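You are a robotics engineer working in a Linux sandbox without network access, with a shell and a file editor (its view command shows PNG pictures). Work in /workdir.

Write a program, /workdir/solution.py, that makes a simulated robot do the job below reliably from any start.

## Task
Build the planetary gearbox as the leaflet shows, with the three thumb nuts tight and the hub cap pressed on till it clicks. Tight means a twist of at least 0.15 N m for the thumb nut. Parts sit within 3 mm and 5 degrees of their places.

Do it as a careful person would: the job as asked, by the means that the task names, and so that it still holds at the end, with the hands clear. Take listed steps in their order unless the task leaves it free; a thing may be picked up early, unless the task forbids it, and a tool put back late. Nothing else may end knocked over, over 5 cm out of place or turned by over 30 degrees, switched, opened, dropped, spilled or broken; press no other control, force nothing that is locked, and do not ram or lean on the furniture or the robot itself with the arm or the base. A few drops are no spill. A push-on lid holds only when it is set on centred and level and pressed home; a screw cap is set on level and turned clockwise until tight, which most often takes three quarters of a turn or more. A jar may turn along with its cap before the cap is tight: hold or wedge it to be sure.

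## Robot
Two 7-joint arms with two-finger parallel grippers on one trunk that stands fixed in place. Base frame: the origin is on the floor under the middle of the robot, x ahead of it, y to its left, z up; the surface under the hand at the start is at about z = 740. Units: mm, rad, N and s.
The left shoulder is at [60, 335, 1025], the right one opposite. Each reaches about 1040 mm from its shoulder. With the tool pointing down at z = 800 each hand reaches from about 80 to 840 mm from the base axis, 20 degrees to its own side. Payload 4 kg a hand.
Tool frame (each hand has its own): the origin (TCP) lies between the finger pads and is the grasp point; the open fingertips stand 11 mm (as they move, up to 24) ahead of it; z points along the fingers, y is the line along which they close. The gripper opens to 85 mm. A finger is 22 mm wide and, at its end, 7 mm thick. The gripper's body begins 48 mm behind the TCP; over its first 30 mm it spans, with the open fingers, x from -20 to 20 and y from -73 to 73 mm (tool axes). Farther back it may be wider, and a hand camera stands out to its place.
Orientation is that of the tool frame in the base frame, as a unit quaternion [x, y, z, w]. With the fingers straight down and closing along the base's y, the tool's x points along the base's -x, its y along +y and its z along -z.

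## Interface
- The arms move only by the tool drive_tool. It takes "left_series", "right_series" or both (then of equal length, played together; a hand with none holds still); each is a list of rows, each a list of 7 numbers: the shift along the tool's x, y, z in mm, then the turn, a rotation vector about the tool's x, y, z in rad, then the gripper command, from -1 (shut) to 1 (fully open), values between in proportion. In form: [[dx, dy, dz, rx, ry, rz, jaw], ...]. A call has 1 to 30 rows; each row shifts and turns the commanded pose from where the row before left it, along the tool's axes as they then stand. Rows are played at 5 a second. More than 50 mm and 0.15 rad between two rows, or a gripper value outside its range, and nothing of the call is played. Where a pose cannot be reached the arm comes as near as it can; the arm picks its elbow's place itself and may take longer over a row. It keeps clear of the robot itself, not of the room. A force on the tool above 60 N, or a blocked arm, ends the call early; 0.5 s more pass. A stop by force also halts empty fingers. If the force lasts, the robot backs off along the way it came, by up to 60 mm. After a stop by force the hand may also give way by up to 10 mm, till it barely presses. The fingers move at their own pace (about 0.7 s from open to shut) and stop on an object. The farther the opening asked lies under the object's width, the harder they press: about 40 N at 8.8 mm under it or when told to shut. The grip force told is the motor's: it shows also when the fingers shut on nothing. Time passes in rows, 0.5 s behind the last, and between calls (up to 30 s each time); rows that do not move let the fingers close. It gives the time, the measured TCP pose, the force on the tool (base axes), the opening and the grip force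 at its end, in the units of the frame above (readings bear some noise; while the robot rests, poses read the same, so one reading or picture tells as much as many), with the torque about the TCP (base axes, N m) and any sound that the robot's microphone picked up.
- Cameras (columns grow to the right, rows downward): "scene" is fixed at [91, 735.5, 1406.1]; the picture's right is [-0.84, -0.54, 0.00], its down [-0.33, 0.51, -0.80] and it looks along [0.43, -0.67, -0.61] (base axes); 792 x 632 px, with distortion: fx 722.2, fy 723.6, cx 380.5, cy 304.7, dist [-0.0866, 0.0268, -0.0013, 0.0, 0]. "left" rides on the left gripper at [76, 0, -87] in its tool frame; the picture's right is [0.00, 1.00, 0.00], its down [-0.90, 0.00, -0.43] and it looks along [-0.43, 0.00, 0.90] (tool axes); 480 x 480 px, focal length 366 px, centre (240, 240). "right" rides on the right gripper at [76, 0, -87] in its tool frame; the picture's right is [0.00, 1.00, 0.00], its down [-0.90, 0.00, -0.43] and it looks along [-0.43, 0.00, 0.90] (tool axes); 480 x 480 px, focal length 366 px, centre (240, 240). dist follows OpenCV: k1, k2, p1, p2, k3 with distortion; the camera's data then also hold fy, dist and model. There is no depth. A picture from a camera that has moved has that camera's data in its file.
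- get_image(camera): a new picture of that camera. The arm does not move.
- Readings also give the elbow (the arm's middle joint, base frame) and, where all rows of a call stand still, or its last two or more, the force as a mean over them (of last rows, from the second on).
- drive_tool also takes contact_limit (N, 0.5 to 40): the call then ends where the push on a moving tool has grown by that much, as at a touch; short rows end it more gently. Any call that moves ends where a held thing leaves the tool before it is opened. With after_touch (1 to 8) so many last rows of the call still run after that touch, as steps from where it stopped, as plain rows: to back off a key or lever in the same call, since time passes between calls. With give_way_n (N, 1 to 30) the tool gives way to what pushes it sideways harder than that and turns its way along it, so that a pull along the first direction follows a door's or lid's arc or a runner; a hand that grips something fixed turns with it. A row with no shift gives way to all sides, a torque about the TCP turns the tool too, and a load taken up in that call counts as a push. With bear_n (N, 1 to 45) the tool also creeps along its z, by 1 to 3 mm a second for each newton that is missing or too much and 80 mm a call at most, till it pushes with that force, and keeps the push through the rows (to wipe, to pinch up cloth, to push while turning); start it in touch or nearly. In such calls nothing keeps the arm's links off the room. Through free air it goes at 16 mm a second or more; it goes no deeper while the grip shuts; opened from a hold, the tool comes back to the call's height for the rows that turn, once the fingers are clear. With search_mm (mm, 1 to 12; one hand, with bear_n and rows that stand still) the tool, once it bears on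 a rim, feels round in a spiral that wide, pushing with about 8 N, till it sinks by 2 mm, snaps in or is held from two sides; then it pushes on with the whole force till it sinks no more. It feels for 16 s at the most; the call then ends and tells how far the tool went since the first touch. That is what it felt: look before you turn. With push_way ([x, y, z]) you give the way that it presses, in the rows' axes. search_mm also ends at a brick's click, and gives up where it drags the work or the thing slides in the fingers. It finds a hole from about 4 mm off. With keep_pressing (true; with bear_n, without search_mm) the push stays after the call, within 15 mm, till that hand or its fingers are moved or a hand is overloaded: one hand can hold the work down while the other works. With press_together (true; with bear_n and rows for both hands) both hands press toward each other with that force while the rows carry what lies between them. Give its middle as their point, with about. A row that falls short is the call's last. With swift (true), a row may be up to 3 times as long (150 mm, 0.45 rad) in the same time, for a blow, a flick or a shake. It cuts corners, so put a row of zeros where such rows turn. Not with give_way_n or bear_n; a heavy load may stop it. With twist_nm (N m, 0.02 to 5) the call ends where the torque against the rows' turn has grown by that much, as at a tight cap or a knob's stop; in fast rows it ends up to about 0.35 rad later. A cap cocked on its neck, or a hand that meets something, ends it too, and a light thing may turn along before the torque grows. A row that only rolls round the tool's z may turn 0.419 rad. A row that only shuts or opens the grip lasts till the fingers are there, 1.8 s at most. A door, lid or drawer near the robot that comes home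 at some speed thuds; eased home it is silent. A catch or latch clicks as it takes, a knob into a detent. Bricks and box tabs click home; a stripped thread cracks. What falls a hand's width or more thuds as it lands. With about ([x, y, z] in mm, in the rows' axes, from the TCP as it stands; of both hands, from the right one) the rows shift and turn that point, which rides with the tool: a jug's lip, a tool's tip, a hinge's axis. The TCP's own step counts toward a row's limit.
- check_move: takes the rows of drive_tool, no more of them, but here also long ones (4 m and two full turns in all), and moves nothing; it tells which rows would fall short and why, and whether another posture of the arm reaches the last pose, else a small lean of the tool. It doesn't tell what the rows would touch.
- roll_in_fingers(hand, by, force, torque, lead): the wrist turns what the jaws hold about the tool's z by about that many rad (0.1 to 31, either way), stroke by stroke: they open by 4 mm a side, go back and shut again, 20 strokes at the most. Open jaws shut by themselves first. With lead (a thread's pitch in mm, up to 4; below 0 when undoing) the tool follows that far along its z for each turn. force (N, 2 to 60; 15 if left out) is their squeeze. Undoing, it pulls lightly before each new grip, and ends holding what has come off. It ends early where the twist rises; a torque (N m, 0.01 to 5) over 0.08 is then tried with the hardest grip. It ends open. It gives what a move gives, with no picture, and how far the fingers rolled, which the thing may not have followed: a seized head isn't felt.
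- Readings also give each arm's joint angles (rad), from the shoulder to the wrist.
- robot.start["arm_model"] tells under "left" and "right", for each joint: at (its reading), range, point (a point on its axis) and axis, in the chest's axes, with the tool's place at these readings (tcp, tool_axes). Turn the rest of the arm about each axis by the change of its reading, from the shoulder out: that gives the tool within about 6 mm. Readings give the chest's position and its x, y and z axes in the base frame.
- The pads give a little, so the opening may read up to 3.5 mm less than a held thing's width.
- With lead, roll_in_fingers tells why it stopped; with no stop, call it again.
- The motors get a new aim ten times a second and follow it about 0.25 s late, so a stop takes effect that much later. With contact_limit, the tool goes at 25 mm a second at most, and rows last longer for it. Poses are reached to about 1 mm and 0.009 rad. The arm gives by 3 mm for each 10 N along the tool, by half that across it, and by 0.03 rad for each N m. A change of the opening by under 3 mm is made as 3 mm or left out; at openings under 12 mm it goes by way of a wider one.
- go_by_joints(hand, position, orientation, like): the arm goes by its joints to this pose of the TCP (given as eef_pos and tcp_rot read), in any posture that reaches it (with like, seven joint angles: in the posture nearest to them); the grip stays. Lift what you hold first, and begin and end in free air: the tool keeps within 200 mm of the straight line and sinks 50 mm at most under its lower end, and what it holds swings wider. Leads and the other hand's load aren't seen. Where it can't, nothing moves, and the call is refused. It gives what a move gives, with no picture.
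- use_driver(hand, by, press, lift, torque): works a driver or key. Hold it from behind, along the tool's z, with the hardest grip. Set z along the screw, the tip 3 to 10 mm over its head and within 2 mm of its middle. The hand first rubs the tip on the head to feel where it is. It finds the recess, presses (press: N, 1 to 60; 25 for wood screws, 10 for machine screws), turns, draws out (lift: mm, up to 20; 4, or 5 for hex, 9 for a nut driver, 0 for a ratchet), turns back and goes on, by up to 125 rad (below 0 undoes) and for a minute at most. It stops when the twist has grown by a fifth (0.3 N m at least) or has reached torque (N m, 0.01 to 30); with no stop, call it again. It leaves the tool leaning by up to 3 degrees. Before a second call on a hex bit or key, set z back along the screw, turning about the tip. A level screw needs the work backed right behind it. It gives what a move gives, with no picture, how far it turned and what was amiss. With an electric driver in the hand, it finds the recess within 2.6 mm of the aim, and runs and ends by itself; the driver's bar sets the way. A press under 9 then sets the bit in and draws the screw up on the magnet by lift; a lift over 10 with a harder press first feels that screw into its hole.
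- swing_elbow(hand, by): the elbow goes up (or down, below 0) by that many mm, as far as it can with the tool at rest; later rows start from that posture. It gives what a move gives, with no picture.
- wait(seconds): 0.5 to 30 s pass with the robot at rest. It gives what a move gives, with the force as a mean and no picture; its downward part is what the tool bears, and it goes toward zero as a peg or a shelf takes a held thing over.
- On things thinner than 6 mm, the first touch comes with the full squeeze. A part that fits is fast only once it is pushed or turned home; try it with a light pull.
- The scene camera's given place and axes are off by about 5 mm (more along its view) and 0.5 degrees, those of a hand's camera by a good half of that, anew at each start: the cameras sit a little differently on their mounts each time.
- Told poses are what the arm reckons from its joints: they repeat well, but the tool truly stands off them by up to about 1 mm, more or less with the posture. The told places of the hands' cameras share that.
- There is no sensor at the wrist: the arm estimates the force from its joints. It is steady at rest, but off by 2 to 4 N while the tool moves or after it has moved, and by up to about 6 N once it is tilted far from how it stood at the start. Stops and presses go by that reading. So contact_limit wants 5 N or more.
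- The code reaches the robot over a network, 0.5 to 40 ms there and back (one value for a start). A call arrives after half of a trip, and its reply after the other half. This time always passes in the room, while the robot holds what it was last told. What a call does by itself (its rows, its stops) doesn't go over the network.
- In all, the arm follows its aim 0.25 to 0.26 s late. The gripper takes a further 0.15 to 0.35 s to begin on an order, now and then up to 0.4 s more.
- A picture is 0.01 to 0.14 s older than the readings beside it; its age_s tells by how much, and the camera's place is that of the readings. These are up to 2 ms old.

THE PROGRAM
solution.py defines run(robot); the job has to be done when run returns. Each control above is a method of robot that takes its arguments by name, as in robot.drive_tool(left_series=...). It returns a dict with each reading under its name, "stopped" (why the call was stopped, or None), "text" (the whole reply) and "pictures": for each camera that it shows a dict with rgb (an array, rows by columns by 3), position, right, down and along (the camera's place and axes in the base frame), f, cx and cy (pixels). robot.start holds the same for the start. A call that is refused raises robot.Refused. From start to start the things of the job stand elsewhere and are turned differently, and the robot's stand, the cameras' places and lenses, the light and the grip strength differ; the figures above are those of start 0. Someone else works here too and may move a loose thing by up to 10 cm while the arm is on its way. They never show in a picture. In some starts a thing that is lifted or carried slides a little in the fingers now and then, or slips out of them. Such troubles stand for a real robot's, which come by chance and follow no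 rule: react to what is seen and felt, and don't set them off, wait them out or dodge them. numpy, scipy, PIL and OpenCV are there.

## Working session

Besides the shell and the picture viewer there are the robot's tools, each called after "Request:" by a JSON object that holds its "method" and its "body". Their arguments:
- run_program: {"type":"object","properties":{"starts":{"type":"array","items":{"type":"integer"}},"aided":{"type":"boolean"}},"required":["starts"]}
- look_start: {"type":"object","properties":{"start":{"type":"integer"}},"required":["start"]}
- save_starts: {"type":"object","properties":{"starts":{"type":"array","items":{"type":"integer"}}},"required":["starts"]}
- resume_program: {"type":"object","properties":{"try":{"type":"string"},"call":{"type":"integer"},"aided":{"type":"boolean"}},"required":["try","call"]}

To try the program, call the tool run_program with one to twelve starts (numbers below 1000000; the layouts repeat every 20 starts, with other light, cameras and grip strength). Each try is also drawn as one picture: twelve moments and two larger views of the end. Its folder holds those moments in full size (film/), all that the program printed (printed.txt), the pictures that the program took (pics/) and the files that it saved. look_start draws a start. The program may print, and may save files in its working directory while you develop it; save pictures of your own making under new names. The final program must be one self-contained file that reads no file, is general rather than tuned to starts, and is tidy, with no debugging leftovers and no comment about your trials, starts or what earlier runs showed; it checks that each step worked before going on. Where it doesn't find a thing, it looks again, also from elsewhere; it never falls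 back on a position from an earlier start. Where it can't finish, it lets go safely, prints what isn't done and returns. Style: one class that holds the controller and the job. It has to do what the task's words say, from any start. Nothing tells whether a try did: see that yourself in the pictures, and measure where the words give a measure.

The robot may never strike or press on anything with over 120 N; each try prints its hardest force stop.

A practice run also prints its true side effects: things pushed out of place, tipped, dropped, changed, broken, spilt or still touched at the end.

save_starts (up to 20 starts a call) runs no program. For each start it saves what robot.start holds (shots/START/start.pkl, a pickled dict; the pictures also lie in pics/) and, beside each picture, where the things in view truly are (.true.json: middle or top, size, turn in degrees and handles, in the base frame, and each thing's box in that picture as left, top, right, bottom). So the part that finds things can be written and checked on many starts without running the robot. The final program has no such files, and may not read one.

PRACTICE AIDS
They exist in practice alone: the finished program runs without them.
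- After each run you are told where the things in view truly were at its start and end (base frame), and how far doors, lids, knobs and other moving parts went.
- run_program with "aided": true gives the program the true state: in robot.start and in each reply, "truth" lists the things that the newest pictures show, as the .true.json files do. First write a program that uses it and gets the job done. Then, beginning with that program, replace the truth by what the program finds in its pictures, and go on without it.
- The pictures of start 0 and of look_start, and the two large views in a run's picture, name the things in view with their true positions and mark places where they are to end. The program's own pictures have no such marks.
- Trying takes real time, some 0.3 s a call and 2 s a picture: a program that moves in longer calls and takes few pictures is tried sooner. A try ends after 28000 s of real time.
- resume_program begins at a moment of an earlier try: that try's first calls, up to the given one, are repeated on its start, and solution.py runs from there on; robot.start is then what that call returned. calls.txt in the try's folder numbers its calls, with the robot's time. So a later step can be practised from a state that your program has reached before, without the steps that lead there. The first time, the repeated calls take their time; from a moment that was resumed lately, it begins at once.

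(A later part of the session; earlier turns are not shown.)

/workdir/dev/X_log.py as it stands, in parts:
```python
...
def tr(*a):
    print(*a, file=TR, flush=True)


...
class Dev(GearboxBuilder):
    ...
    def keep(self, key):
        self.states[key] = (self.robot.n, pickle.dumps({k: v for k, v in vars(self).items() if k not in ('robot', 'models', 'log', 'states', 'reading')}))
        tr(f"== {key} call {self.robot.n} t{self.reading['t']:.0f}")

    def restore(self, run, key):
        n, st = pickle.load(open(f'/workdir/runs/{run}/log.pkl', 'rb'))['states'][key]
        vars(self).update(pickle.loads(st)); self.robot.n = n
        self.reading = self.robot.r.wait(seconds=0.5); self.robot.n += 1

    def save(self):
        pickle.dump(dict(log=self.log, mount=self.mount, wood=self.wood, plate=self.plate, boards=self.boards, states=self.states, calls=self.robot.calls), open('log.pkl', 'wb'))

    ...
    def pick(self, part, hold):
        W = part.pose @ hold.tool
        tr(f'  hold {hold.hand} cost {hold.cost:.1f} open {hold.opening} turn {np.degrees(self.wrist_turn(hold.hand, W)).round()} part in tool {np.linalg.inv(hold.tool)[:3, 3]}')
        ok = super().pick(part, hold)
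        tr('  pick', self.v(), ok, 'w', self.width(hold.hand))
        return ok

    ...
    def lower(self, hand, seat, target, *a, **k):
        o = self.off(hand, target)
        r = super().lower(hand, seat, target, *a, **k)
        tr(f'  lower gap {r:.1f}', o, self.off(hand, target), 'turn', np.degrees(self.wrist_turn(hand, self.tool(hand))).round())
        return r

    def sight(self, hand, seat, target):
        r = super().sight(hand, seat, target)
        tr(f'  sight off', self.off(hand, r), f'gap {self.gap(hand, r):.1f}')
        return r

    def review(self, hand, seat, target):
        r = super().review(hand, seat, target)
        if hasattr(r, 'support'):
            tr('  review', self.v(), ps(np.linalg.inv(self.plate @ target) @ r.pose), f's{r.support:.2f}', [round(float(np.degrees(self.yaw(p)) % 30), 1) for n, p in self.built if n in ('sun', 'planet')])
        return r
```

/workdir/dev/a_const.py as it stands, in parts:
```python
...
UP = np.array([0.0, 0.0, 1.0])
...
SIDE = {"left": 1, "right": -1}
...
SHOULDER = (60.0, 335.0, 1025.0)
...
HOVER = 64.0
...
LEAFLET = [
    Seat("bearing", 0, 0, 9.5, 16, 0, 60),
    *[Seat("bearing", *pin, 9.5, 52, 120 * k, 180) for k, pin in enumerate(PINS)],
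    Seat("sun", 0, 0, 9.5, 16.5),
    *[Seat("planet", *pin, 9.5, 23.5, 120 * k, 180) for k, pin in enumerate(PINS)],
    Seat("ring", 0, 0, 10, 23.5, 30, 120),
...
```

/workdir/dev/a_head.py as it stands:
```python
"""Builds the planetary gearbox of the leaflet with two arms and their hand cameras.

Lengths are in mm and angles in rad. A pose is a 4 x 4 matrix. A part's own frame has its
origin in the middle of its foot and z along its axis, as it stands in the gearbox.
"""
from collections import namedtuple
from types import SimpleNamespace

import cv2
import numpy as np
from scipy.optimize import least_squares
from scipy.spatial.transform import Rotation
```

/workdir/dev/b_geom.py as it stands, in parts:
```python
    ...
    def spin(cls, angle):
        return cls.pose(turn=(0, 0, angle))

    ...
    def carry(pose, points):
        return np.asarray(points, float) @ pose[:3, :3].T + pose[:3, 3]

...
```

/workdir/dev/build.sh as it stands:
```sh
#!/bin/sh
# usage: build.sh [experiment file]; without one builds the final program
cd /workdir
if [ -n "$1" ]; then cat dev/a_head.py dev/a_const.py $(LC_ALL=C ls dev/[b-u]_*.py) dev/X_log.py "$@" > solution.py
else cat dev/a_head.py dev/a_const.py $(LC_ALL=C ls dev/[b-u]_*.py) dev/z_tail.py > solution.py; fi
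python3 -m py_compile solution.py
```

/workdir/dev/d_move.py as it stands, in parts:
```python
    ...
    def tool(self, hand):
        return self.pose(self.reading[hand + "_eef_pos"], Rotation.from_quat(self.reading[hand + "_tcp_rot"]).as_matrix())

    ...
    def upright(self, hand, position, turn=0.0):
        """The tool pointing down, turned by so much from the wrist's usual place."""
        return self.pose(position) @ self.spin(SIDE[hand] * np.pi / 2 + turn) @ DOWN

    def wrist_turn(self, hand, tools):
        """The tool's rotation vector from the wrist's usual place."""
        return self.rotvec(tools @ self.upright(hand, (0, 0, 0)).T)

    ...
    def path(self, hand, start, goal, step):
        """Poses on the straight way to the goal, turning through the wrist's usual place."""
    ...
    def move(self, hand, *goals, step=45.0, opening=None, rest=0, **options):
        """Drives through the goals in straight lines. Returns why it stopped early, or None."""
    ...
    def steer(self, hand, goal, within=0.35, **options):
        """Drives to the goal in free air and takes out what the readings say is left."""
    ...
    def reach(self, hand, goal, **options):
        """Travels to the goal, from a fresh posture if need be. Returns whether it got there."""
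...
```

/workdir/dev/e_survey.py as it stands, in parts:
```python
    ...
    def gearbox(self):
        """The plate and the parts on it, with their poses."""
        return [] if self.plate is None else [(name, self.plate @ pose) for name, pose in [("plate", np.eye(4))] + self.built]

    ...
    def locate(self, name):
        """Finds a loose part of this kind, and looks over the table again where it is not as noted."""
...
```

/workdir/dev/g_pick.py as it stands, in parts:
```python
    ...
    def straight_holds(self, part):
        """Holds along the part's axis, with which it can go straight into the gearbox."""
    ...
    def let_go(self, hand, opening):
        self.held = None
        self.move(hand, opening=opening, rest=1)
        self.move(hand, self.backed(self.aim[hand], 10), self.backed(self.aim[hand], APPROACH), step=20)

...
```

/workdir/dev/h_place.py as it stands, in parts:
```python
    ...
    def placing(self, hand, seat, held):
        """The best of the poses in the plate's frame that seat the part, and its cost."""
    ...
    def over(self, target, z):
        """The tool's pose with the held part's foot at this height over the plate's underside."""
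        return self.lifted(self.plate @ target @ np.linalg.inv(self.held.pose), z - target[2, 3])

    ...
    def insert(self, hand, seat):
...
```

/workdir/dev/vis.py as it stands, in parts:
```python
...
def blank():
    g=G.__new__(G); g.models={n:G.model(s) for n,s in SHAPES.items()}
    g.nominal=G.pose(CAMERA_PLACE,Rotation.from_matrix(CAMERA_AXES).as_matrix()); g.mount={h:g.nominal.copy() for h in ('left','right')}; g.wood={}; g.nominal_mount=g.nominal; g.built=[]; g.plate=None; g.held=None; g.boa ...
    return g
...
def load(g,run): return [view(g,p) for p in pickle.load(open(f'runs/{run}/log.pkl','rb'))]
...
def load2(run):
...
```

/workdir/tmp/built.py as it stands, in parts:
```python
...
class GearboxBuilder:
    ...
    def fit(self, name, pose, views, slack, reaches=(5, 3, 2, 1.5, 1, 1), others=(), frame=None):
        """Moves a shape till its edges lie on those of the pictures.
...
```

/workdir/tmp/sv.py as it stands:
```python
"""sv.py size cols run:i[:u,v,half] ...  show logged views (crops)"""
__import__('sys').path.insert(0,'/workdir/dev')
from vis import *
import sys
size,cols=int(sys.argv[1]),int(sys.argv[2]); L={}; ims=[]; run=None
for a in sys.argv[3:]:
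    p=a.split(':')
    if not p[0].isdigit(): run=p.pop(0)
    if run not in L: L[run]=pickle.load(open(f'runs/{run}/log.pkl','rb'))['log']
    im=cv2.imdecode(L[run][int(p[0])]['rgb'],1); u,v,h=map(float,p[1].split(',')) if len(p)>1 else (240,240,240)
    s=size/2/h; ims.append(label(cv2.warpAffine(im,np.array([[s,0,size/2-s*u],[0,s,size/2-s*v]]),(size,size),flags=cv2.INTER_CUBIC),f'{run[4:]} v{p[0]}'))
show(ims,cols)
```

```bash
cd /workdir
cat > dev/E9.py <<'EOF'


def say(g, hand, tag=''):
    r = g.reading
    tr(tag, 't', r['t'], {k: str(v)[:90] for k, v in r.items() if not k.startswith(('left', 'right', 'chest', 't', 'pic', 'stopped in')) and v}, r[hand + '_eef_pos'], 'Q', r[hand + '_ft_torque'][2], 'F', r[hand + '_force'], 'w', r[hand + '_width'], 'turn', np.degrees(g.wrist_turn(hand, g.tool(hand))).round(1)[2])


def run(robot):
    g = Dev(robot)
    try:
        g.restore('013_start12', 13)
        for seat in LEAFLET[16:]:
            part = g.locate(seat.name)
            holds = g.straight_holds(part)[:40]
            hold = min(holds, key=lambda h: h.cost + g.placing(h.hand, seat, np.linalg.inv(h.tool))[1])
            hand = hold.hand
            g.pick(part, hold)
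            target, _ = g.placing(hand, seat, g.held.pose)
            g.reach(hand, g.over(target, max(HOVER, seat.entry + 10)))
            target = g.sight(hand, seat, target)
            g.steer(hand, g.over(target, seat.entry + 3), step=5, contact_limit=9)
            gap = g.lower(hand, seat, target); say(g, hand)
            if seat.name == 'wheel':
                for k in range(10):
                    if gap < 3: break
                    g.move(hand, g.aim[hand] @ g.spin(.15), rest=2, bear_n=6); gap = g.gap(hand, target); say(g, hand, f'gap {gap:.1f}')
                    target = target @ g.spin(-.15)
            g.sight(hand, seat, target)
            g.let_go(hand, g.held.width + 8)
            g.review(hand, seat, target)
        g.keep('cap on')
        top = g.carry(g.plate, (0, 0, seat.z + 15.2 + 24.2))
        g.reach(hand, g.upright(hand, top + 10 * UP), opening=0)
        g.move(hand, g.upright(hand, top - 3 * UP), step=2, contact_limit=7); say(g, hand, 'touch'); tr(g.tool(hand)[:3, 3] - top)
        for k in range(7):
            g.reading = g.robot.drive_tool(**{hand + '_series': [[0, 0, 3, 0, 0, 0, -1], [0, 0, 0, 0, 0, 0, -1]]}); say(g, hand, 'push'); tr(g.tool(hand)[:3, 3] - top)
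        g.reading = g.robot.drive_tool(**{hand + '_series': [[0, 0, -20, 0, 0, 0, -1]] * 2}); g.aim[hand] = g.tool(hand)
        g.built.pop(); g.review(hand, seat, target)
    finally:
        g.save()
EOF
sh dev/build.sh dev/E9.py
```

```text
(no output)
```

Request:
{"method": "resume_program", "body": {"try": "013_start12", "call": 349}}

```text
start 12: the program ran to its end; ended at 498 s after 57 calls; force stops 0; side effects: none; picture: runs/021_start12/film.png
truly, at the start (base frame, mm): gearbox plate middle [528.0, -10.0, 766.0], turned -80.0 degrees; ball bearing middle [344.0, 325.0, 758.0], turned -87.0 degrees; ball bearing middle [346.0, 266.0, 758.0], turned -87.0 degrees; ball bearing middle [349.0, 206.0, 758.0], turned -87.0 degrees; ball bearing middle [352.0, 146.0, 758.0], turned -87.0 degrees; planet gear middle [420.0, 334.0, 756.0], turned 173.0 degrees; gear spacer middle [589.0, 263.0, 758.0], turned -119.0 degrees; planet gear middle [418.0, 239.0, 756.0], turned -76.0 degrees; gear spacer middle [482.0, 185.0, 758.0], turned 45.0 degrees; planet gear middle [421.0, 138.0, 756.0], turned -28.0 degrees; gear spacer middle [494.0, 131.0, 758.0], turned 85.0 degrees; sun gear middle [498.0, 272.0, 761.0], turned -80.0 degrees; ring gear middle [503.0, -183.0, 756.0], turned -88.0 degrees; spider plate middle [565.0, -343.0, 758.0], turned -73.0 degrees; hand wheel middle [404.0, -364.0, 772.0], turned -165.0 degrees; thumb nut middle [404.0, -166.0, 756.0], turned -77.0 degrees
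truly, at the end (base frame, mm): gearbox plate middle [528.0, -10.0, 766.0], turned -80.0 degrees; planet gear middle [563.0, -3.0, 757.0], turned 92.0 degrees; gear spacer middle [563.0, -4.0, 766.0], turned 158.0 degrees; planet gear middle [505.0, 18.0, 757.0], turned -26.0 degrees; planet gear middle [515.0, -43.0, 757.0], turned -27.0 degrees; sun gear middle [528.0, -9.0, 762.0], turned -58.0 degrees; ring gear middle [528.0, -9.0, 757.0], turned -137.0 degrees; spider plate middle [536.0, -8.0, 779.0], turned -80.0 degrees; hand wheel middle [528.0, -9.0, 787.0], turned -175.0 degrees; thumb nut middle [404.0, -166.0, 756.0], turned -77.0 degrees; thumb nut middle [305.0, -142.0, 747.0], turned 117.0 degrees; thumb nut middle [370.0, -276.0, 756.0], turned -93.0 degrees; hub cap middle [528.0, -9.0, 815.0], turned 146.0 degrees; leaflet middle [788.0, -81.0, 873.0], turned -98.0 degrees; parts board middle [480.0, -262.0, 756.0], turned -93.0 degrees; parts board middle [452.0, 240.0, 750.0], turned -87.0 degrees
```

```bash
cd /workdir; cat runs/021*/trace.txt | sed "s/{}//; s/ real.*//; s/  plate v[0-9]*/ pl/" | grep -v "#" | cut -c1-250
```

```text
  inspect v0 [ 400. -406.  756.] None
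  inspect v2 [ 399. -367.  756.] [ 404.29 -364.28  749.28] tilt 0 s0.70
  hold right cost 0.3 open 60 turn [-0.  0. 15.] part in tool [ 0.    0.   58.79]
  pick v3 True w 49.9
  held v4 shift [-0.1   0.03 -0.07] turn [ 0.2  0.1 -0.6] s0.66
 pl [ 0.16 -0.29  0.05] [0.   0.02 0.01] s0.75 n333
  sight off [ 0.49 -0.7 ] gap 39.9
  lower gap 8.8 [-0.68  0.54] [-0.01  0.48] turn [-0.  0. 22.]
 t 451.9 {'stopped': 'stopped in row 6 (right hand): the force on the tool changed by as much as was asked; the '} [528.6, -10.4, 832.4] Q 0.37 F [0.3, -0.6, 0.7] w 49.9 turn 22.4
gap 8.4 t 453.2  [529.4, -10.1, 832.0] Q 0.13 F [-1.4, -0.6, 6.8] w 49.9 turn 14.2
gap 1.0 t 454.5  [528.5, -10.4, 824.6] Q 0.31 F [-1.0, 0.0, -0.2] w 49.9 turn 5.5
  held v5 shift [-0.24 -0.01  0.05] turn [ 0.1 -0.4  0.2] s0.68
 pl [ 0.03 -0.08 -0.05] [-0.01  0.    0.02] s0.73 n326
  sight off [-0.29  0.93] gap 1.0
 pl [ 0.03  0.32 -0.05] [ 0.01 -0.02 -0.04] s0.74 n432
  review v6 [ 0.46 -0.08  1.02] r[-0.9 -0.5 -0.4] s0.73 [21.9, 24.0, 23.1, 23.1]
  inspect v8 [ 289. -314.  756.] [ 287.78 -313.88  740.14] tilt 0 s0.65
  hold right cost 21.9 open 35 turn [-0.  0. 44.] part in tool [-0.    0.   30.62]
  pick v9 True w 21.8
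  held v10 shift [ 0.07 -0.09  0.09] turn [-0.   0.3  0.1] s0.59
 pl [ 0.06 -0.23  0.09] [0.01 0.01 0.03] s0.75 n333
  sight off [-0.02  1.19] gap 15.3
  lower gap 0.6 [0.06 0.06] [0.21 0.48] turn [-0. -0.  4.]
 t 481.6  [528.1, -8.8, 836.8] Q 0.26 F [-1.4, 0.1, 6.3] w 21.8 turn 4.5
  held v11 shift [-0.13 -0.03 -0.09] turn [-0.  -0.1 -0.1] s0.70
 pl [-0.26  0.06 -0.14] [ 0.01 -0.   -0.  ] s0.74 n321
  sight off [0.01 0.71] gap 0.8
 pl [-0.01  0.3   0.04] [ 0.01 -0.02 -0.02] s0.74 n449
  review v12 [0.26 0.69 2.65] r[-0.2 -0.1  0. ] s0.64 [20.7, 24.1, 23.1, 22.6]
== cap on call 394 t486
touch t 489.8 {'stopped': 'stopped in row 7 (right hand): the force on the tool changed by as much as was asked; the '} [527.6, -9.7, 846.0] Q 0.16 F [-0.3, 0.3, 0.8] w 0.0 turn -0.0
[ 0.11 -0.07  0.64]
push t 490.7  [528.0, -10.1, 845.8] Q 0.24 F [0.0, 0.1, 4.4] w 0.0 turn -0.0
[ 0.51 -0.47  0.44]
push t 491.6  [528.4, -9.6, 845.6] Q 0.18 F [-0.7, -0.7, 11.1] w 0.0 turn -0.0
[0.91 0.03 0.24]
push t 492.5  [528.7, -9.3, 845.4] Q 0.18 F [-1.2, -0.7, 15.7] w 0.0 turn -0.0
[1.21 0.33 0.04]
push t 493.5  [529.6, -8.8, 845.4] Q 0.19 F [-0.6, -0.8, 19.7] w 0.0 turn -0.0
[2.11 0.83 0.04]
push t 494.4  [530.0, -8.4, 845.3] Q 0.16 F [-0.4, -1.0, 22.6] w 0.0 turn -0.0
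[ 2.51  1.23 -0.06]
push t 495.3  [530.5, -8.3, 845.3] Q 0.24 F [-1.3, -2.4, 26.6] w 0.0 turn -0.2
[ 3.01  1.33 -0.06]
push t 496.2  [531.1, -8.0, 844.9] Q 0.25 F [-1.2, -2.6, 31.0] w 0.0 turn -0.2
[ 3.61  1.63 -0.46]
 pl [ 0.   -0.23 -0.08] [ 0.01 -0.01  0.03] s0.76 n440
  review v13 [0.03 0.85 1.61] r[-0.6 -0.  -0. ] s0.63 [21.5, 22.8, 23.9, 23.1]
```

```bash
cd /workdir && python3 - <<'EOF'
import pickle
d=pickle.load(open('runs/021_start12/log.pkl','rb'))
for n,name,kw,out in d['calls']:
    ex=[l for l in out['text'].split('\n') if not l.startswith(('left','right','chest','t:'))]
    if ex: print(n,[e[:150] for e in ex])
print([k for k in out])
EOF
ls runs/021_start12/film; python3 tmp/sv.py 400 3 021_start12:8:200,250,60 11:240,250,90 13:240,200,70
```

```text
368 ["stopped in row 6 (right hand): the force on the tool changed by as much as was asked; the commanded pose now lies on the row's line, as far along as t"]
391 ['heard: snap']
396 ["stopped in row 7 (right hand): the force on the tool changed by as much as was asked; the commanded pose now lies on the row's line, as far along as t"]
['stopped', 'text', 't', 'left_eef_pos', 'left_tcp_rot', 'left_force', 'left_ft_torque', 'left_width', 'left_grasp_force', 'left_joint angles', 'left_elbow', 'right_eef_pos', 'right_tcp_rot', 'right_force', 'right_ft_torque', 'right_width', 'right_grasp_force', 'right_joint angles', 'right_elbow', "right joints allow a turn about the tool's z of", 'chest position', 'chest axes']
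00_427s.png
01_427s.png
02_450s.png
03_450s.png
04_450s.png
05_450s.png
06_477s.png
07_477s.png
08_477s.png
09_477s.png
10_498s.png
11_498s.png
```

View /workdir/tmp/a.png

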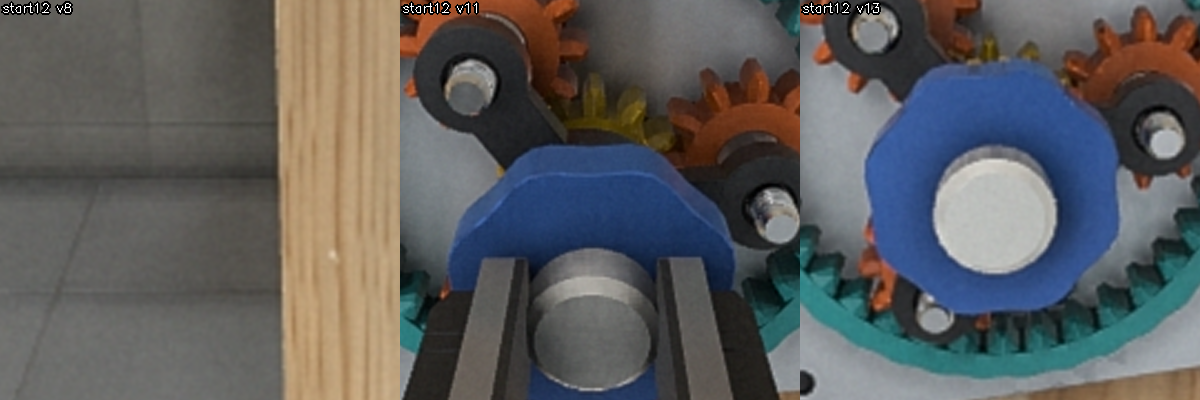

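```bash
cd /workdir
for r in 12 7; do grep "lower\|^[a-z]" runs/013_start$r/trace.txt | awk '{if($1=="lower") printf " %s", $3; else printf " | %s", $1}'; echo; done
grep -A12 "^spacer" runs/013_start7/trace.txt | tail -14 | cut -c1-170
cat > tmp/t20.py <<'EOF'
import sys; sys.path.insert(0,'/workdir/dev')
from vis import *
import json
g=blank()
for s in range(20):
    d=json.load(open(sorted(glob.glob(f'shots/{s}/**/*scene*.true.json',recursive=True))[0]))
    things=d if isinstance(d,list) else d.get('things',d)
    p=[t for t in things if 'gearbox plate' in str(t.get('name',t))][0]; m=p.get('middle')
    out=[]
    for h in SIDE:
        sh=np.array(SHOULDER)*(1,SIDE[h],1); w=np.array([m[0],m[1],740+64+30+309])-sh; far=np.hypot(np.hypot(w[0],w[1])+36,w[2]); out.append(round(far))
    print(s,m[:2],out,end='; ')
print()
for run in ('013_start6','013_start12','013_start7'):
    g,V=load2(run); L=g.d['log']
    rev=[i for i,t in enumerate(V.tags) if 'review' in t]
    row=[]
    for k,i in enumerate(rev[:-1]):
        g.plate=L[rev[k+1]]['plate']; nxt=LEAFLET[k+1]; 
        built=pickle.loads(g.d['states'][k+2][1])['built'] if k+2 in g.d['states'] else None
        if built is None: continue
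        g.built=built[:-1]; T=g.plate@built[-1][1]; r=[]
        for v in (V[i],V[rev[k+1]]):
            P=g.fit('plate',g.plate,[v],(1.5,1.5,.7,.002,.002,.01),(4,3,2,1.5,1,1),g.gearbox()[1:]).pose; g.plate=P
            r.append(g.fit(nxt.name,P@built[-1][1],[v],(.4,.4,1,.02,.02,.1),(2,1.5,1,1),g.gearbox()).support)
        row.append(f'{nxt.name[:3]} {r[0]:.2f}/{r[1]:.2f}')
    print(run,' '.join(row))
EOF
python3 tmp/t20.py
```

```text
 | bearing -0.0 | bearing 0.0 | bearing -0.1 | bearing 0.4 | sun -0.0 | planet 0.3 | planet -0.1 | planet 5.8 5.0 5.3 0.1 | ring -0.1 | spacer -0.4 | spacer -0.7 | spacer 32.7 32.1 32.5 -0.7 | spider 0.6
 | bearing 0.6 | bearing 0.2 | bearing 0.5 | bearing 0.8 | sun -0.2 | planet 0.1 | planet -0.1 | planet -0.4 | ring 0.9 | spacer -0.3 | spacer 0.0 | spacer
--
spacer
  inspect v88 [ 235. -315.  756.] None
  inspect v89 [ 375. -282.  756.] None
  inspect v91 [ 303. -260.  756.] None
  inspect v92 [ 181. -125.  756.] None
  inspect v93 [490. -43. 756.] None
  inspect v99 [268. 345. 756.] [271.15 342.27 748.72] tilt 0 s0.59
  hold left cost 38.6 open 27 turn [ -0.  -0. -90.] part in tool [ 3.   0.  34.2]
    #319 t410 drive_tool {'contact_limit': 9} pos[275.7 342.1 801.2] F[-1.7 -2.4  2.3] w27.3 stop=None
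  pick v100 False w 27.3
  inspect v102 [306. 381. 756.] None
  inspect v104 [306. 261. 756.] None
  inspect v106 [306. 440. 756.] NoneTraceback (most recent call last):
  File "/workdir/tmp/t20.py", line 11, in <module>
    sh=np.array(SHOULDER)*(1,SIDE[h],1); w=np.array([m[0],m[1],740+64+30+309])-sh; far=np.hypot(np.hypot(w[0],w[1])+36,w[2]); out.append(round(far))
                                                     ~^^^
TypeError: 'NoneType' object is not subscriptable
```

```bash
cd /workdir; ls dev tmp | head -100; wc -l dev/*.py; cat dev/build.sh; cat dev/a_head.py dev/a_const.py dev/b_geom.py
```

```text
dev:
E1.py
E2.py
E3.py
E4.py
E5.py
E6.py
E7.py
E8.py
E9.py
X_log.py
a_const.py
a_head.py
b_geom.py
base.py
build.sh
c_fit.py
d_move.py
e_survey.py
f_room.py
g_pick.py
h_place.py
vis.py

tmp:
R.pkl
a.png
b.png
built.py
m0.png
m1.png
mos.py
o.txt
rect.py
sv.py
t1.py
t10.py
t11.py
t12.py
t13.py
t2.py
t20.py
t3.py
t4.py
t5.py
t6.py
t7.py
t8.py
t9.py
   13 dev/E1.py
   32 dev/E2.py
   25 dev/E3.py
   13 dev/E4.py
   27 dev/E5.py
   23 dev/E6.py
   65 dev/E7.py
   51 dev/E8.py
   40 dev/E9.py
  112 dev/X_log.py
  137 dev/a_const.py
   13 dev/a_head.py
   93 dev/b_geom.py
   36 dev/base.py
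  158 dev/c_fit.py
  134 dev/d_move.py
  273 dev/e_survey.py
   92 dev/f_room.py
   69 dev/g_pick.py
  118 dev/h_place.py
   81 dev/vis.py
 1605 total
#!/bin/sh
# usage: build.sh [experiment file]; without one builds the final program
cd /workdir
if [ -n "$1" ]; then cat dev/a_head.py dev/a_const.py $(LC_ALL=C ls dev/[b-u]_*.py) dev/X_log.py "$@" > solution.py
else cat dev/a_head.py dev/a_const.py $(LC_ALL=C ls dev/[b-u]_*.py) dev/z_tail.py > solution.py; fi
python3 -m py_compile solution.py
"""Builds the planetary gearbox of the leaflet with two arms and their hand cameras.

Lengths are in mm and angles in rad. A pose is a 4 x 4 matrix. A part's own frame has its
origin in the middle of its foot and z along its axis, as it stands in the gearbox.
"""
from collections import namedtuple
from types import SimpleNamespace

import cv2
import numpy as np
from scipy.optimize import least_squares
from scipy.spatial.transform import Rotation

Lobed = namedtuple("Lobed", "count corners")  # the corners of one lobe, as (degrees, radius)
# edges names those of a solid's outer edges that show in pictures: (f)oot, (t)op, (s)ides
Solid = namedtuple("Solid", "foot top outer inner edges x y", defaults=(0, "fts", 0, 0))
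Rim = namedtuple("Rim", "z outline x y", defaults=(0, 0))
# fold: in how many turns about its axis a shape looks the same (0: in all)
Shape = namedtuple("Shape", "colour fold solids rims gap", defaults=((), 1.0))
Fit = namedtuple("Fit", "pose support count")
# band: the heights where the pads may bear; levels: those that the fingertips may go down to;
# fold and phase (degrees): the ways round the part's axis; middle: how far from that axis
Grip = namedtuple("Grip", "width band levels fold phase middle", defaults=(24, 0, 0))
# tool is the tool's pose in the part's frame
Hold = namedtuple("Hold", "hand tool width opening cost")
# entry: the height where the part meets its pin or hole; across and period (degrees): how the fingers may stand
Seat = namedtuple("Seat", "name x y z entry across period", defaults=(0, 0))

UP = np.array([0.0, 0.0, 1.0])
TABLE = 740.0
BOARD_TOP = TABLE + 9
SIDE = {"left": 1, "right": -1}
OTHER = {"left": "right", "right": "left"}

# The robot
DOWN = np.diag([-1.0, 1.0, -1.0, 1.0])
FINGER_REACH = ((0, 21, 34, 51, 68, 85), (24.2, 24.2, 23.2, 20.7, 17.0, 11.0))
CAMERA_PLACE = (76.3, 0.0, -87.2)
CAMERA_AXES = ((0, -0.9024, -0.4309), (1, 0, 0), (0, -0.4309, 0.9024))
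SHOULDER = (60.0, 335.0, 1025.0)
WRIST_BEHIND_TCP = 309.4
UPPER_ARM, FOREARM = 420.7, 314.3
HAND_BODY = [((-20, -73, -78), (20, 73, -48)), ((55, -19, -110), (100, 19, -84)), ((-57, -38, -125), (40, 38, -86)),
             ((-40, -45, -170), (82, 45, -140))]

# Pictures
FAINT_EDGE = 0.03
LEVEL = np.radians(7)
APPROACH = 36.0
HOVER = 64.0
NUDGES = ((0, 0), (0, 0), (0.7, 0), (-0.7, 0), (0, 0.7), (0, -0.7), (1.4, 0), (-1.4, 0))
MAP_CORNER, MAP_CELL, MAP_SIZE = np.array([150.0, -700.0]), 2.0, (400, 700)

# The things of the job
PINS = [(36 * np.cos(a), 36 * np.sin(a)) for a in np.radians([90, 210, 330])]
SCREWS = [(x, y) for x in (-65, 65) for y in (-65, 65)]
PLATE_EDGE = Lobed(4, [(41.08, 103.48), (43.6, 105.86), (46.4, 105.86), (48.92, 103.48)])
BOARD_EDGE = Lobed(2, [(42.955, 198.12), (137.045, 198.12)])
TEETH = Lobed(12, [(-7.9, 14.5), (-6.6, 17.7), (-2.4, 20.7), (2.4, 20.7), (6.6, 17.7), (7.9, 14.5)])
RING_TEETH = Lobed(36, [(-3.5, 57.3), (-2.5, 53.8), (-1.0, 51.2), (1.0, 51.2), (2.5, 53.8), (3.5, 57.3)])
SOCKET = Lobed(6, [(0, 7.2)])
KNURL = Lobed(12, [(-15, 11.6), (0, 12.5)])
WHEEL_EDGE = Lobed(8, [(-22.5, 22.9), (-12, 23.7), (-4, 24.9), (4, 24.9), (12, 23.7)])
SPIDER_ARMS = Lobed(3, [(67, 16), (77.5, 28.5), (102.5, 28.5), (113, 16), (130, 16), (150, 16), (170, 16)])
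SHAPES = {
    "plate": Shape("grey", 1, [Solid(0, 7.6, PLATE_EDGE, 0, "t")] + [Solid(8, 50, 3.8, 0, "s", *p) for p in PINS],
                   [Rim(9.9, 65.15), Rim(9.9, 58.15), Rim(16.1, 2.8)] + [Rim(7.0, 4.2, *p) for p in SCREWS]
                   + [Rim(52, 2.95, *p) for p in PINS] + [Rim(8.6, 6.3, *p) for p in PINS + [(0, 0)]], 2.0),
    "board": Shape("wood", 2, [Solid(0, 9, BOARD_EDGE, 0, "t")], (), 5.0),
    "bearing": Shape("grey", 0, [Solid(0, 7, 10.9, 4.6, "s")],
                     [Rim(z, r) for z in (0, 7) for r in (10.55, 9.35, 6.2, 4.6)], 0.8),
    "sun": Shape("yellow", 6, [Solid(0, 7, 14.3, 11, "f"), Solid(7, 13.9, 14.6, 0, "t"), Solid(1.5, 12, TEETH, 14, "ft"),
                               Solid(14, 25, 10.1, SOCKET, "ts")], [Rim(0, 11), Rim(25, SOCKET)]),
    "planet": Shape("orange", 12, [Solid(0, 7, 14.3, 11, "f"), Solid(7, 13.9, 14.6, 7.9, "t"), Solid(1.5, 12, TEETH, 14, "ft")],
                    [Rim(0, 11), Rim(6.8, 7.8), Rim(13.3, 7.55)]),
    "ring": Shape("teal", 36, [Solid(0, 13.6, 64.4, 57.5, "ft"), Solid(0.8, 13.2, 60, RING_TEETH, "")],
                  [Rim(0.8, RING_TEETH), Rim(13.2, RING_TEETH)], 1.5),
    "spacer": Shape("grey", 0, [Solid(0, 18, 6.85, 4.7)], [Rim(0.6, 4.2), Rim(17.4, 4.2)], 0.7),
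    "spider": Shape("grey", 3, [Solid(0.3, 7.7, SPIDER_ARMS, 9.4, "ft")] + [Solid(0.3, 7.7, 10.4, 5.5, "fts", *p) for p in PINS],
                    [Rim(z, r, *p) for z in (0, 8) for r, p in zip((9.4, 5.5, 5.5, 5.5), [(0, 0)] + PINS)]),
    "nut": Shape("yellow", 12, [Solid(0, 4, 8, 5, "fs"), Solid(4, 14.1, KNURL, 5)], [Rim(0.6, 4.55), Rim(13.4, 4.55)], 0.8),
    "wheel": Shape("blue", 8, [Solid(0, 11, 6.5, 0, "fs"), Solid(11, 35, 7.8, 0, "fs"), Solid(35.3, 46.8, WHEEL_EDGE, 4.7)],
                   [Rim(46.3, 4.25)]),
    "cap": Shape("grey", 0, [Solid(0.6, 5, 3.9, 0, "s"), Solid(5, 13.3, 11), Solid(13.3, 15.2, 9.2, 0, "t")], [Rim(0, 3.3)], 0.8),
}
TWO_FACED = ("bearing", "ring", "spacer", "spider")
GRIPS = {
    "bearing": Grip(22, (0.5, 6.5), (1.5,)),
    "sun": Grip(20, (14.5, 24.5), (15.5, 17.5)),
    "planet": Grip(40.2, (2, 12), (3.5, 6), 12, 15),
    "ring": Grip(14, (1, 13), (3,), 36, 0, 57.8),
    "spacer": Grip(14, (1, 17), (10,)),
    "spider": Grip(62.5, (0.5, 7.5), (1.5,), 3, 0, 15.25),
    "nut": Grip(24.3, (4.5, 13.5), (5.5, 7.5, 10), 12, 15),
    "wheel": Grip(47, (36, 46), (37.5,), 8, 22.5),
    "cap": Grip(22, (5.5, 13), (6.5,)),
}
# The least, the usual and the largest area in mm² of a part's patch in a picture from above
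AREAS = {"bearing": (250, 400, 650), "sun": (650, 1150, 1900), "planet": (400, 1050, 1800), "ring": (5000, 14400, 20000),
         "spacer": (50, 170, 420), "spider": (1300, 2400, 3500), "nut": (230, 470, 750), "wheel": (650, 2100, 3200),
         "cap": (170, 400, 650)}
TALLEST = {"grey": 31, "yellow": 40, "orange": 42, "teal": 26, "blue": 60}
LEAFLET = [
    Seat("bearing", 0, 0, 9.5, 16, 0, 60),
    *[Seat("bearing", *pin, 9.5, 52, 120 * k, 180) for k, pin in enumerate(PINS)],
    Seat("sun", 0, 0, 9.5, 16.5),
    *[Seat("planet", *pin, 9.5, 23.5, 120 * k, 180) for k, pin in enumerate(PINS)],
    Seat("ring", 0, 0, 10, 23.5, 30, 120),
    *[Seat("spacer", *pin, 16.5, 52, 120 * k, 180) for k, pin in enumerate(PINS)],
    Seat("spider", 0, 0, 34.5, 52),
    *[Seat("nut", *pin, 42.5, 52) for pin in PINS],
    Seat("wheel", 0, 0, 24, 34.5),
    Seat("cap", 0, 0, 66, 71),
]
# Pegs and holders of the parts boards, from a board's middle
FIXTURES = {
    "left": [(-105, y) for y in (-90, -30, 30, 90)] + [(35, y) for y in (-70, 10, 90)],
    "right": [(-110, y) for y in (-85, -20, 40, 100)] + [(-30, -85), (88, -78)],
}


class Setback(Exception):
    """A step went wrong and can be tried anew."""


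class Unfinished(Exception):
    """The job cannot go on."""


class GearboxBuilder:
    """The controller of both arms and the job."""

    def __init__(self, robot):
        self.robot = robot
        self.reading = robot.start
        self.models = {name: self.model(shape) for name, shape in SHAPES.items()}
        self.nominal_mount = self.pose(CAMERA_PLACE, Rotation.from_matrix(CAMERA_AXES).as_matrix())
        self.mount = dict.fromkeys(SIDE, self.nominal_mount)
        self.aim = {hand: self.tool(hand) for hand in SIDE}
        self.opening = dict.fromkeys(SIDE, 85.0)
        self.wood = {}
        self.plate = None
        self.boards = []
        self.ground = np.full(MAP_SIZE, TABLE, np.float32)
        self.clutter = self.ground.copy()
        self.top_of_table = np.zeros(MAP_SIZE, bool)
        self.held = None
        self.sightings = []
        self.built = []

    # ------------------------------------------------------------------ geometry

    @staticmethod
    def pose(shift=(0, 0, 0), turn=(0, 0, 0)):
        """The pose with this origin and this rotation (a vector or a matrix)."""
        turn = np.asarray(turn, float)
        out = np.eye(4)
        out[:3, :3] = turn if turn.ndim == 2 else cv2.Rodrigues(turn)[0]
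        out[:3, 3] = shift
        return out

    @classmethod
    def spin(cls, angle):
        return cls.pose(turn=(0, 0, angle))

    @staticmethod
    def rotvec(matrix):
        return Rotation.from_matrix(matrix[..., :3, :3]).as_rotvec()

    @classmethod
    def apart(cls, a, b):
        """How far two poses lie apart, with a turn counted at a lever of 100 mm."""
        between = np.linalg.inv(a) @ b
        return np.linalg.norm(between[:3, 3]) + 100 * np.linalg.norm(cls.rotvec(between))

    @staticmethod
    def carry(pose, points):
        return np.asarray(points, float) @ pose[:3, :3].T + pose[:3, 3]

    @staticmethod
    def wrap(angle, period=2 * np.pi):
        return (angle + period / 2) % period - period / 2

    @staticmethod
    def tilt(pose):
        return np.arccos(np.clip(pose[2, 2], -1, 1))

    @staticmethod
    def yaw(pose):
        return np.arctan2(pose[1, 0] - pose[0, 1], pose[0, 0] + pose[1, 1])

    @staticmethod
    def polygon(outline):
        """The corners of a radius or of a Lobed outline."""
        if isinstance(outline, Lobed):
            angle = np.radians([a + 360 * k / outline.count
                                for k in range(outline.count) for a, _ in outline.corners])
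            radius = np.tile([r for _, r in outline.corners], outline.count)
        else:
            angle, radius = np.linspace(0, 2 * np.pi, 72, endpoint=False), outline
        return np.c_[radius * np.cos(angle), radius * np.sin(angle)]

    @classmethod
    def along_outline(cls, outline, gap):
        """Evenly spaced points on an outline, and its direction there."""
        corners = cls.polygon(outline)
        sides = np.roll(corners, -1, 0) - corners
        length = np.linalg.norm(sides, axis=1)
        ends = np.cumsum(length)
        count = max(12, int(ends[-1] / gap))
        at = (np.arange(count) + 0.5) * ends[-1] / count
        k = np.searchsorted(ends, at)
        way = sides[k] / length[k, None]
        return corners[k] + way * (at - ends[k] + length[k])[:, None], way

    @classmethod
    def radii(cls, outline):
        """An outline's radius for each whole degree from -180 to 180."""
        points, _ = cls.along_outline(outline or 1e-3, 0.1)
        return np.interp(np.arange(-180, 181), np.degrees(np.arctan2(points[:, 1], points[:, 0])),
                         np.linalg.norm(points, axis=1), period=360)

    @classmethod
    def model(cls, shape):
        """What the camera can see of a shape: points on its edges, and its solids."""
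        rims = [Rim(z, s.outer, s.x, s.y) for s in shape.solids
                for z, key in ((s.foot, "f"), (s.top, "t")) if key in s.edges]
        points, ways = [], []
        for rim in rims + list(shape.rims):
            xy, way = cls.along_outline(rim.outline, shape.gap)
            points.append(np.c_[xy + (rim.x, rim.y), np.full(len(xy), rim.z)])
            ways.append(np.c_[way, np.zeros(len(xy))])
        hulls = []
        for s in shape.solids:
            xy = cls.along_outline(s.outer, 4.0)[0] + (s.x, s.y)
            hulls.append(np.vstack([np.c_[xy, np.full(len(xy), z)] for z in (s.foot, s.top)]))
        height = max(s.top for s in shape.solids)
        return SimpleNamespace(
            shape=shape, points=np.vstack(points), ways=np.vstack(ways), hulls=hulls,
            tables=[(s, cls.radii(s.outer), cls.radii(s.inner)) for s in shape.solids],
            height=height, middle=np.array([0, 0, height / 2]),
            radius=max(np.linalg.norm(h[:, :2], axis=1).max() for h in hulls))
```

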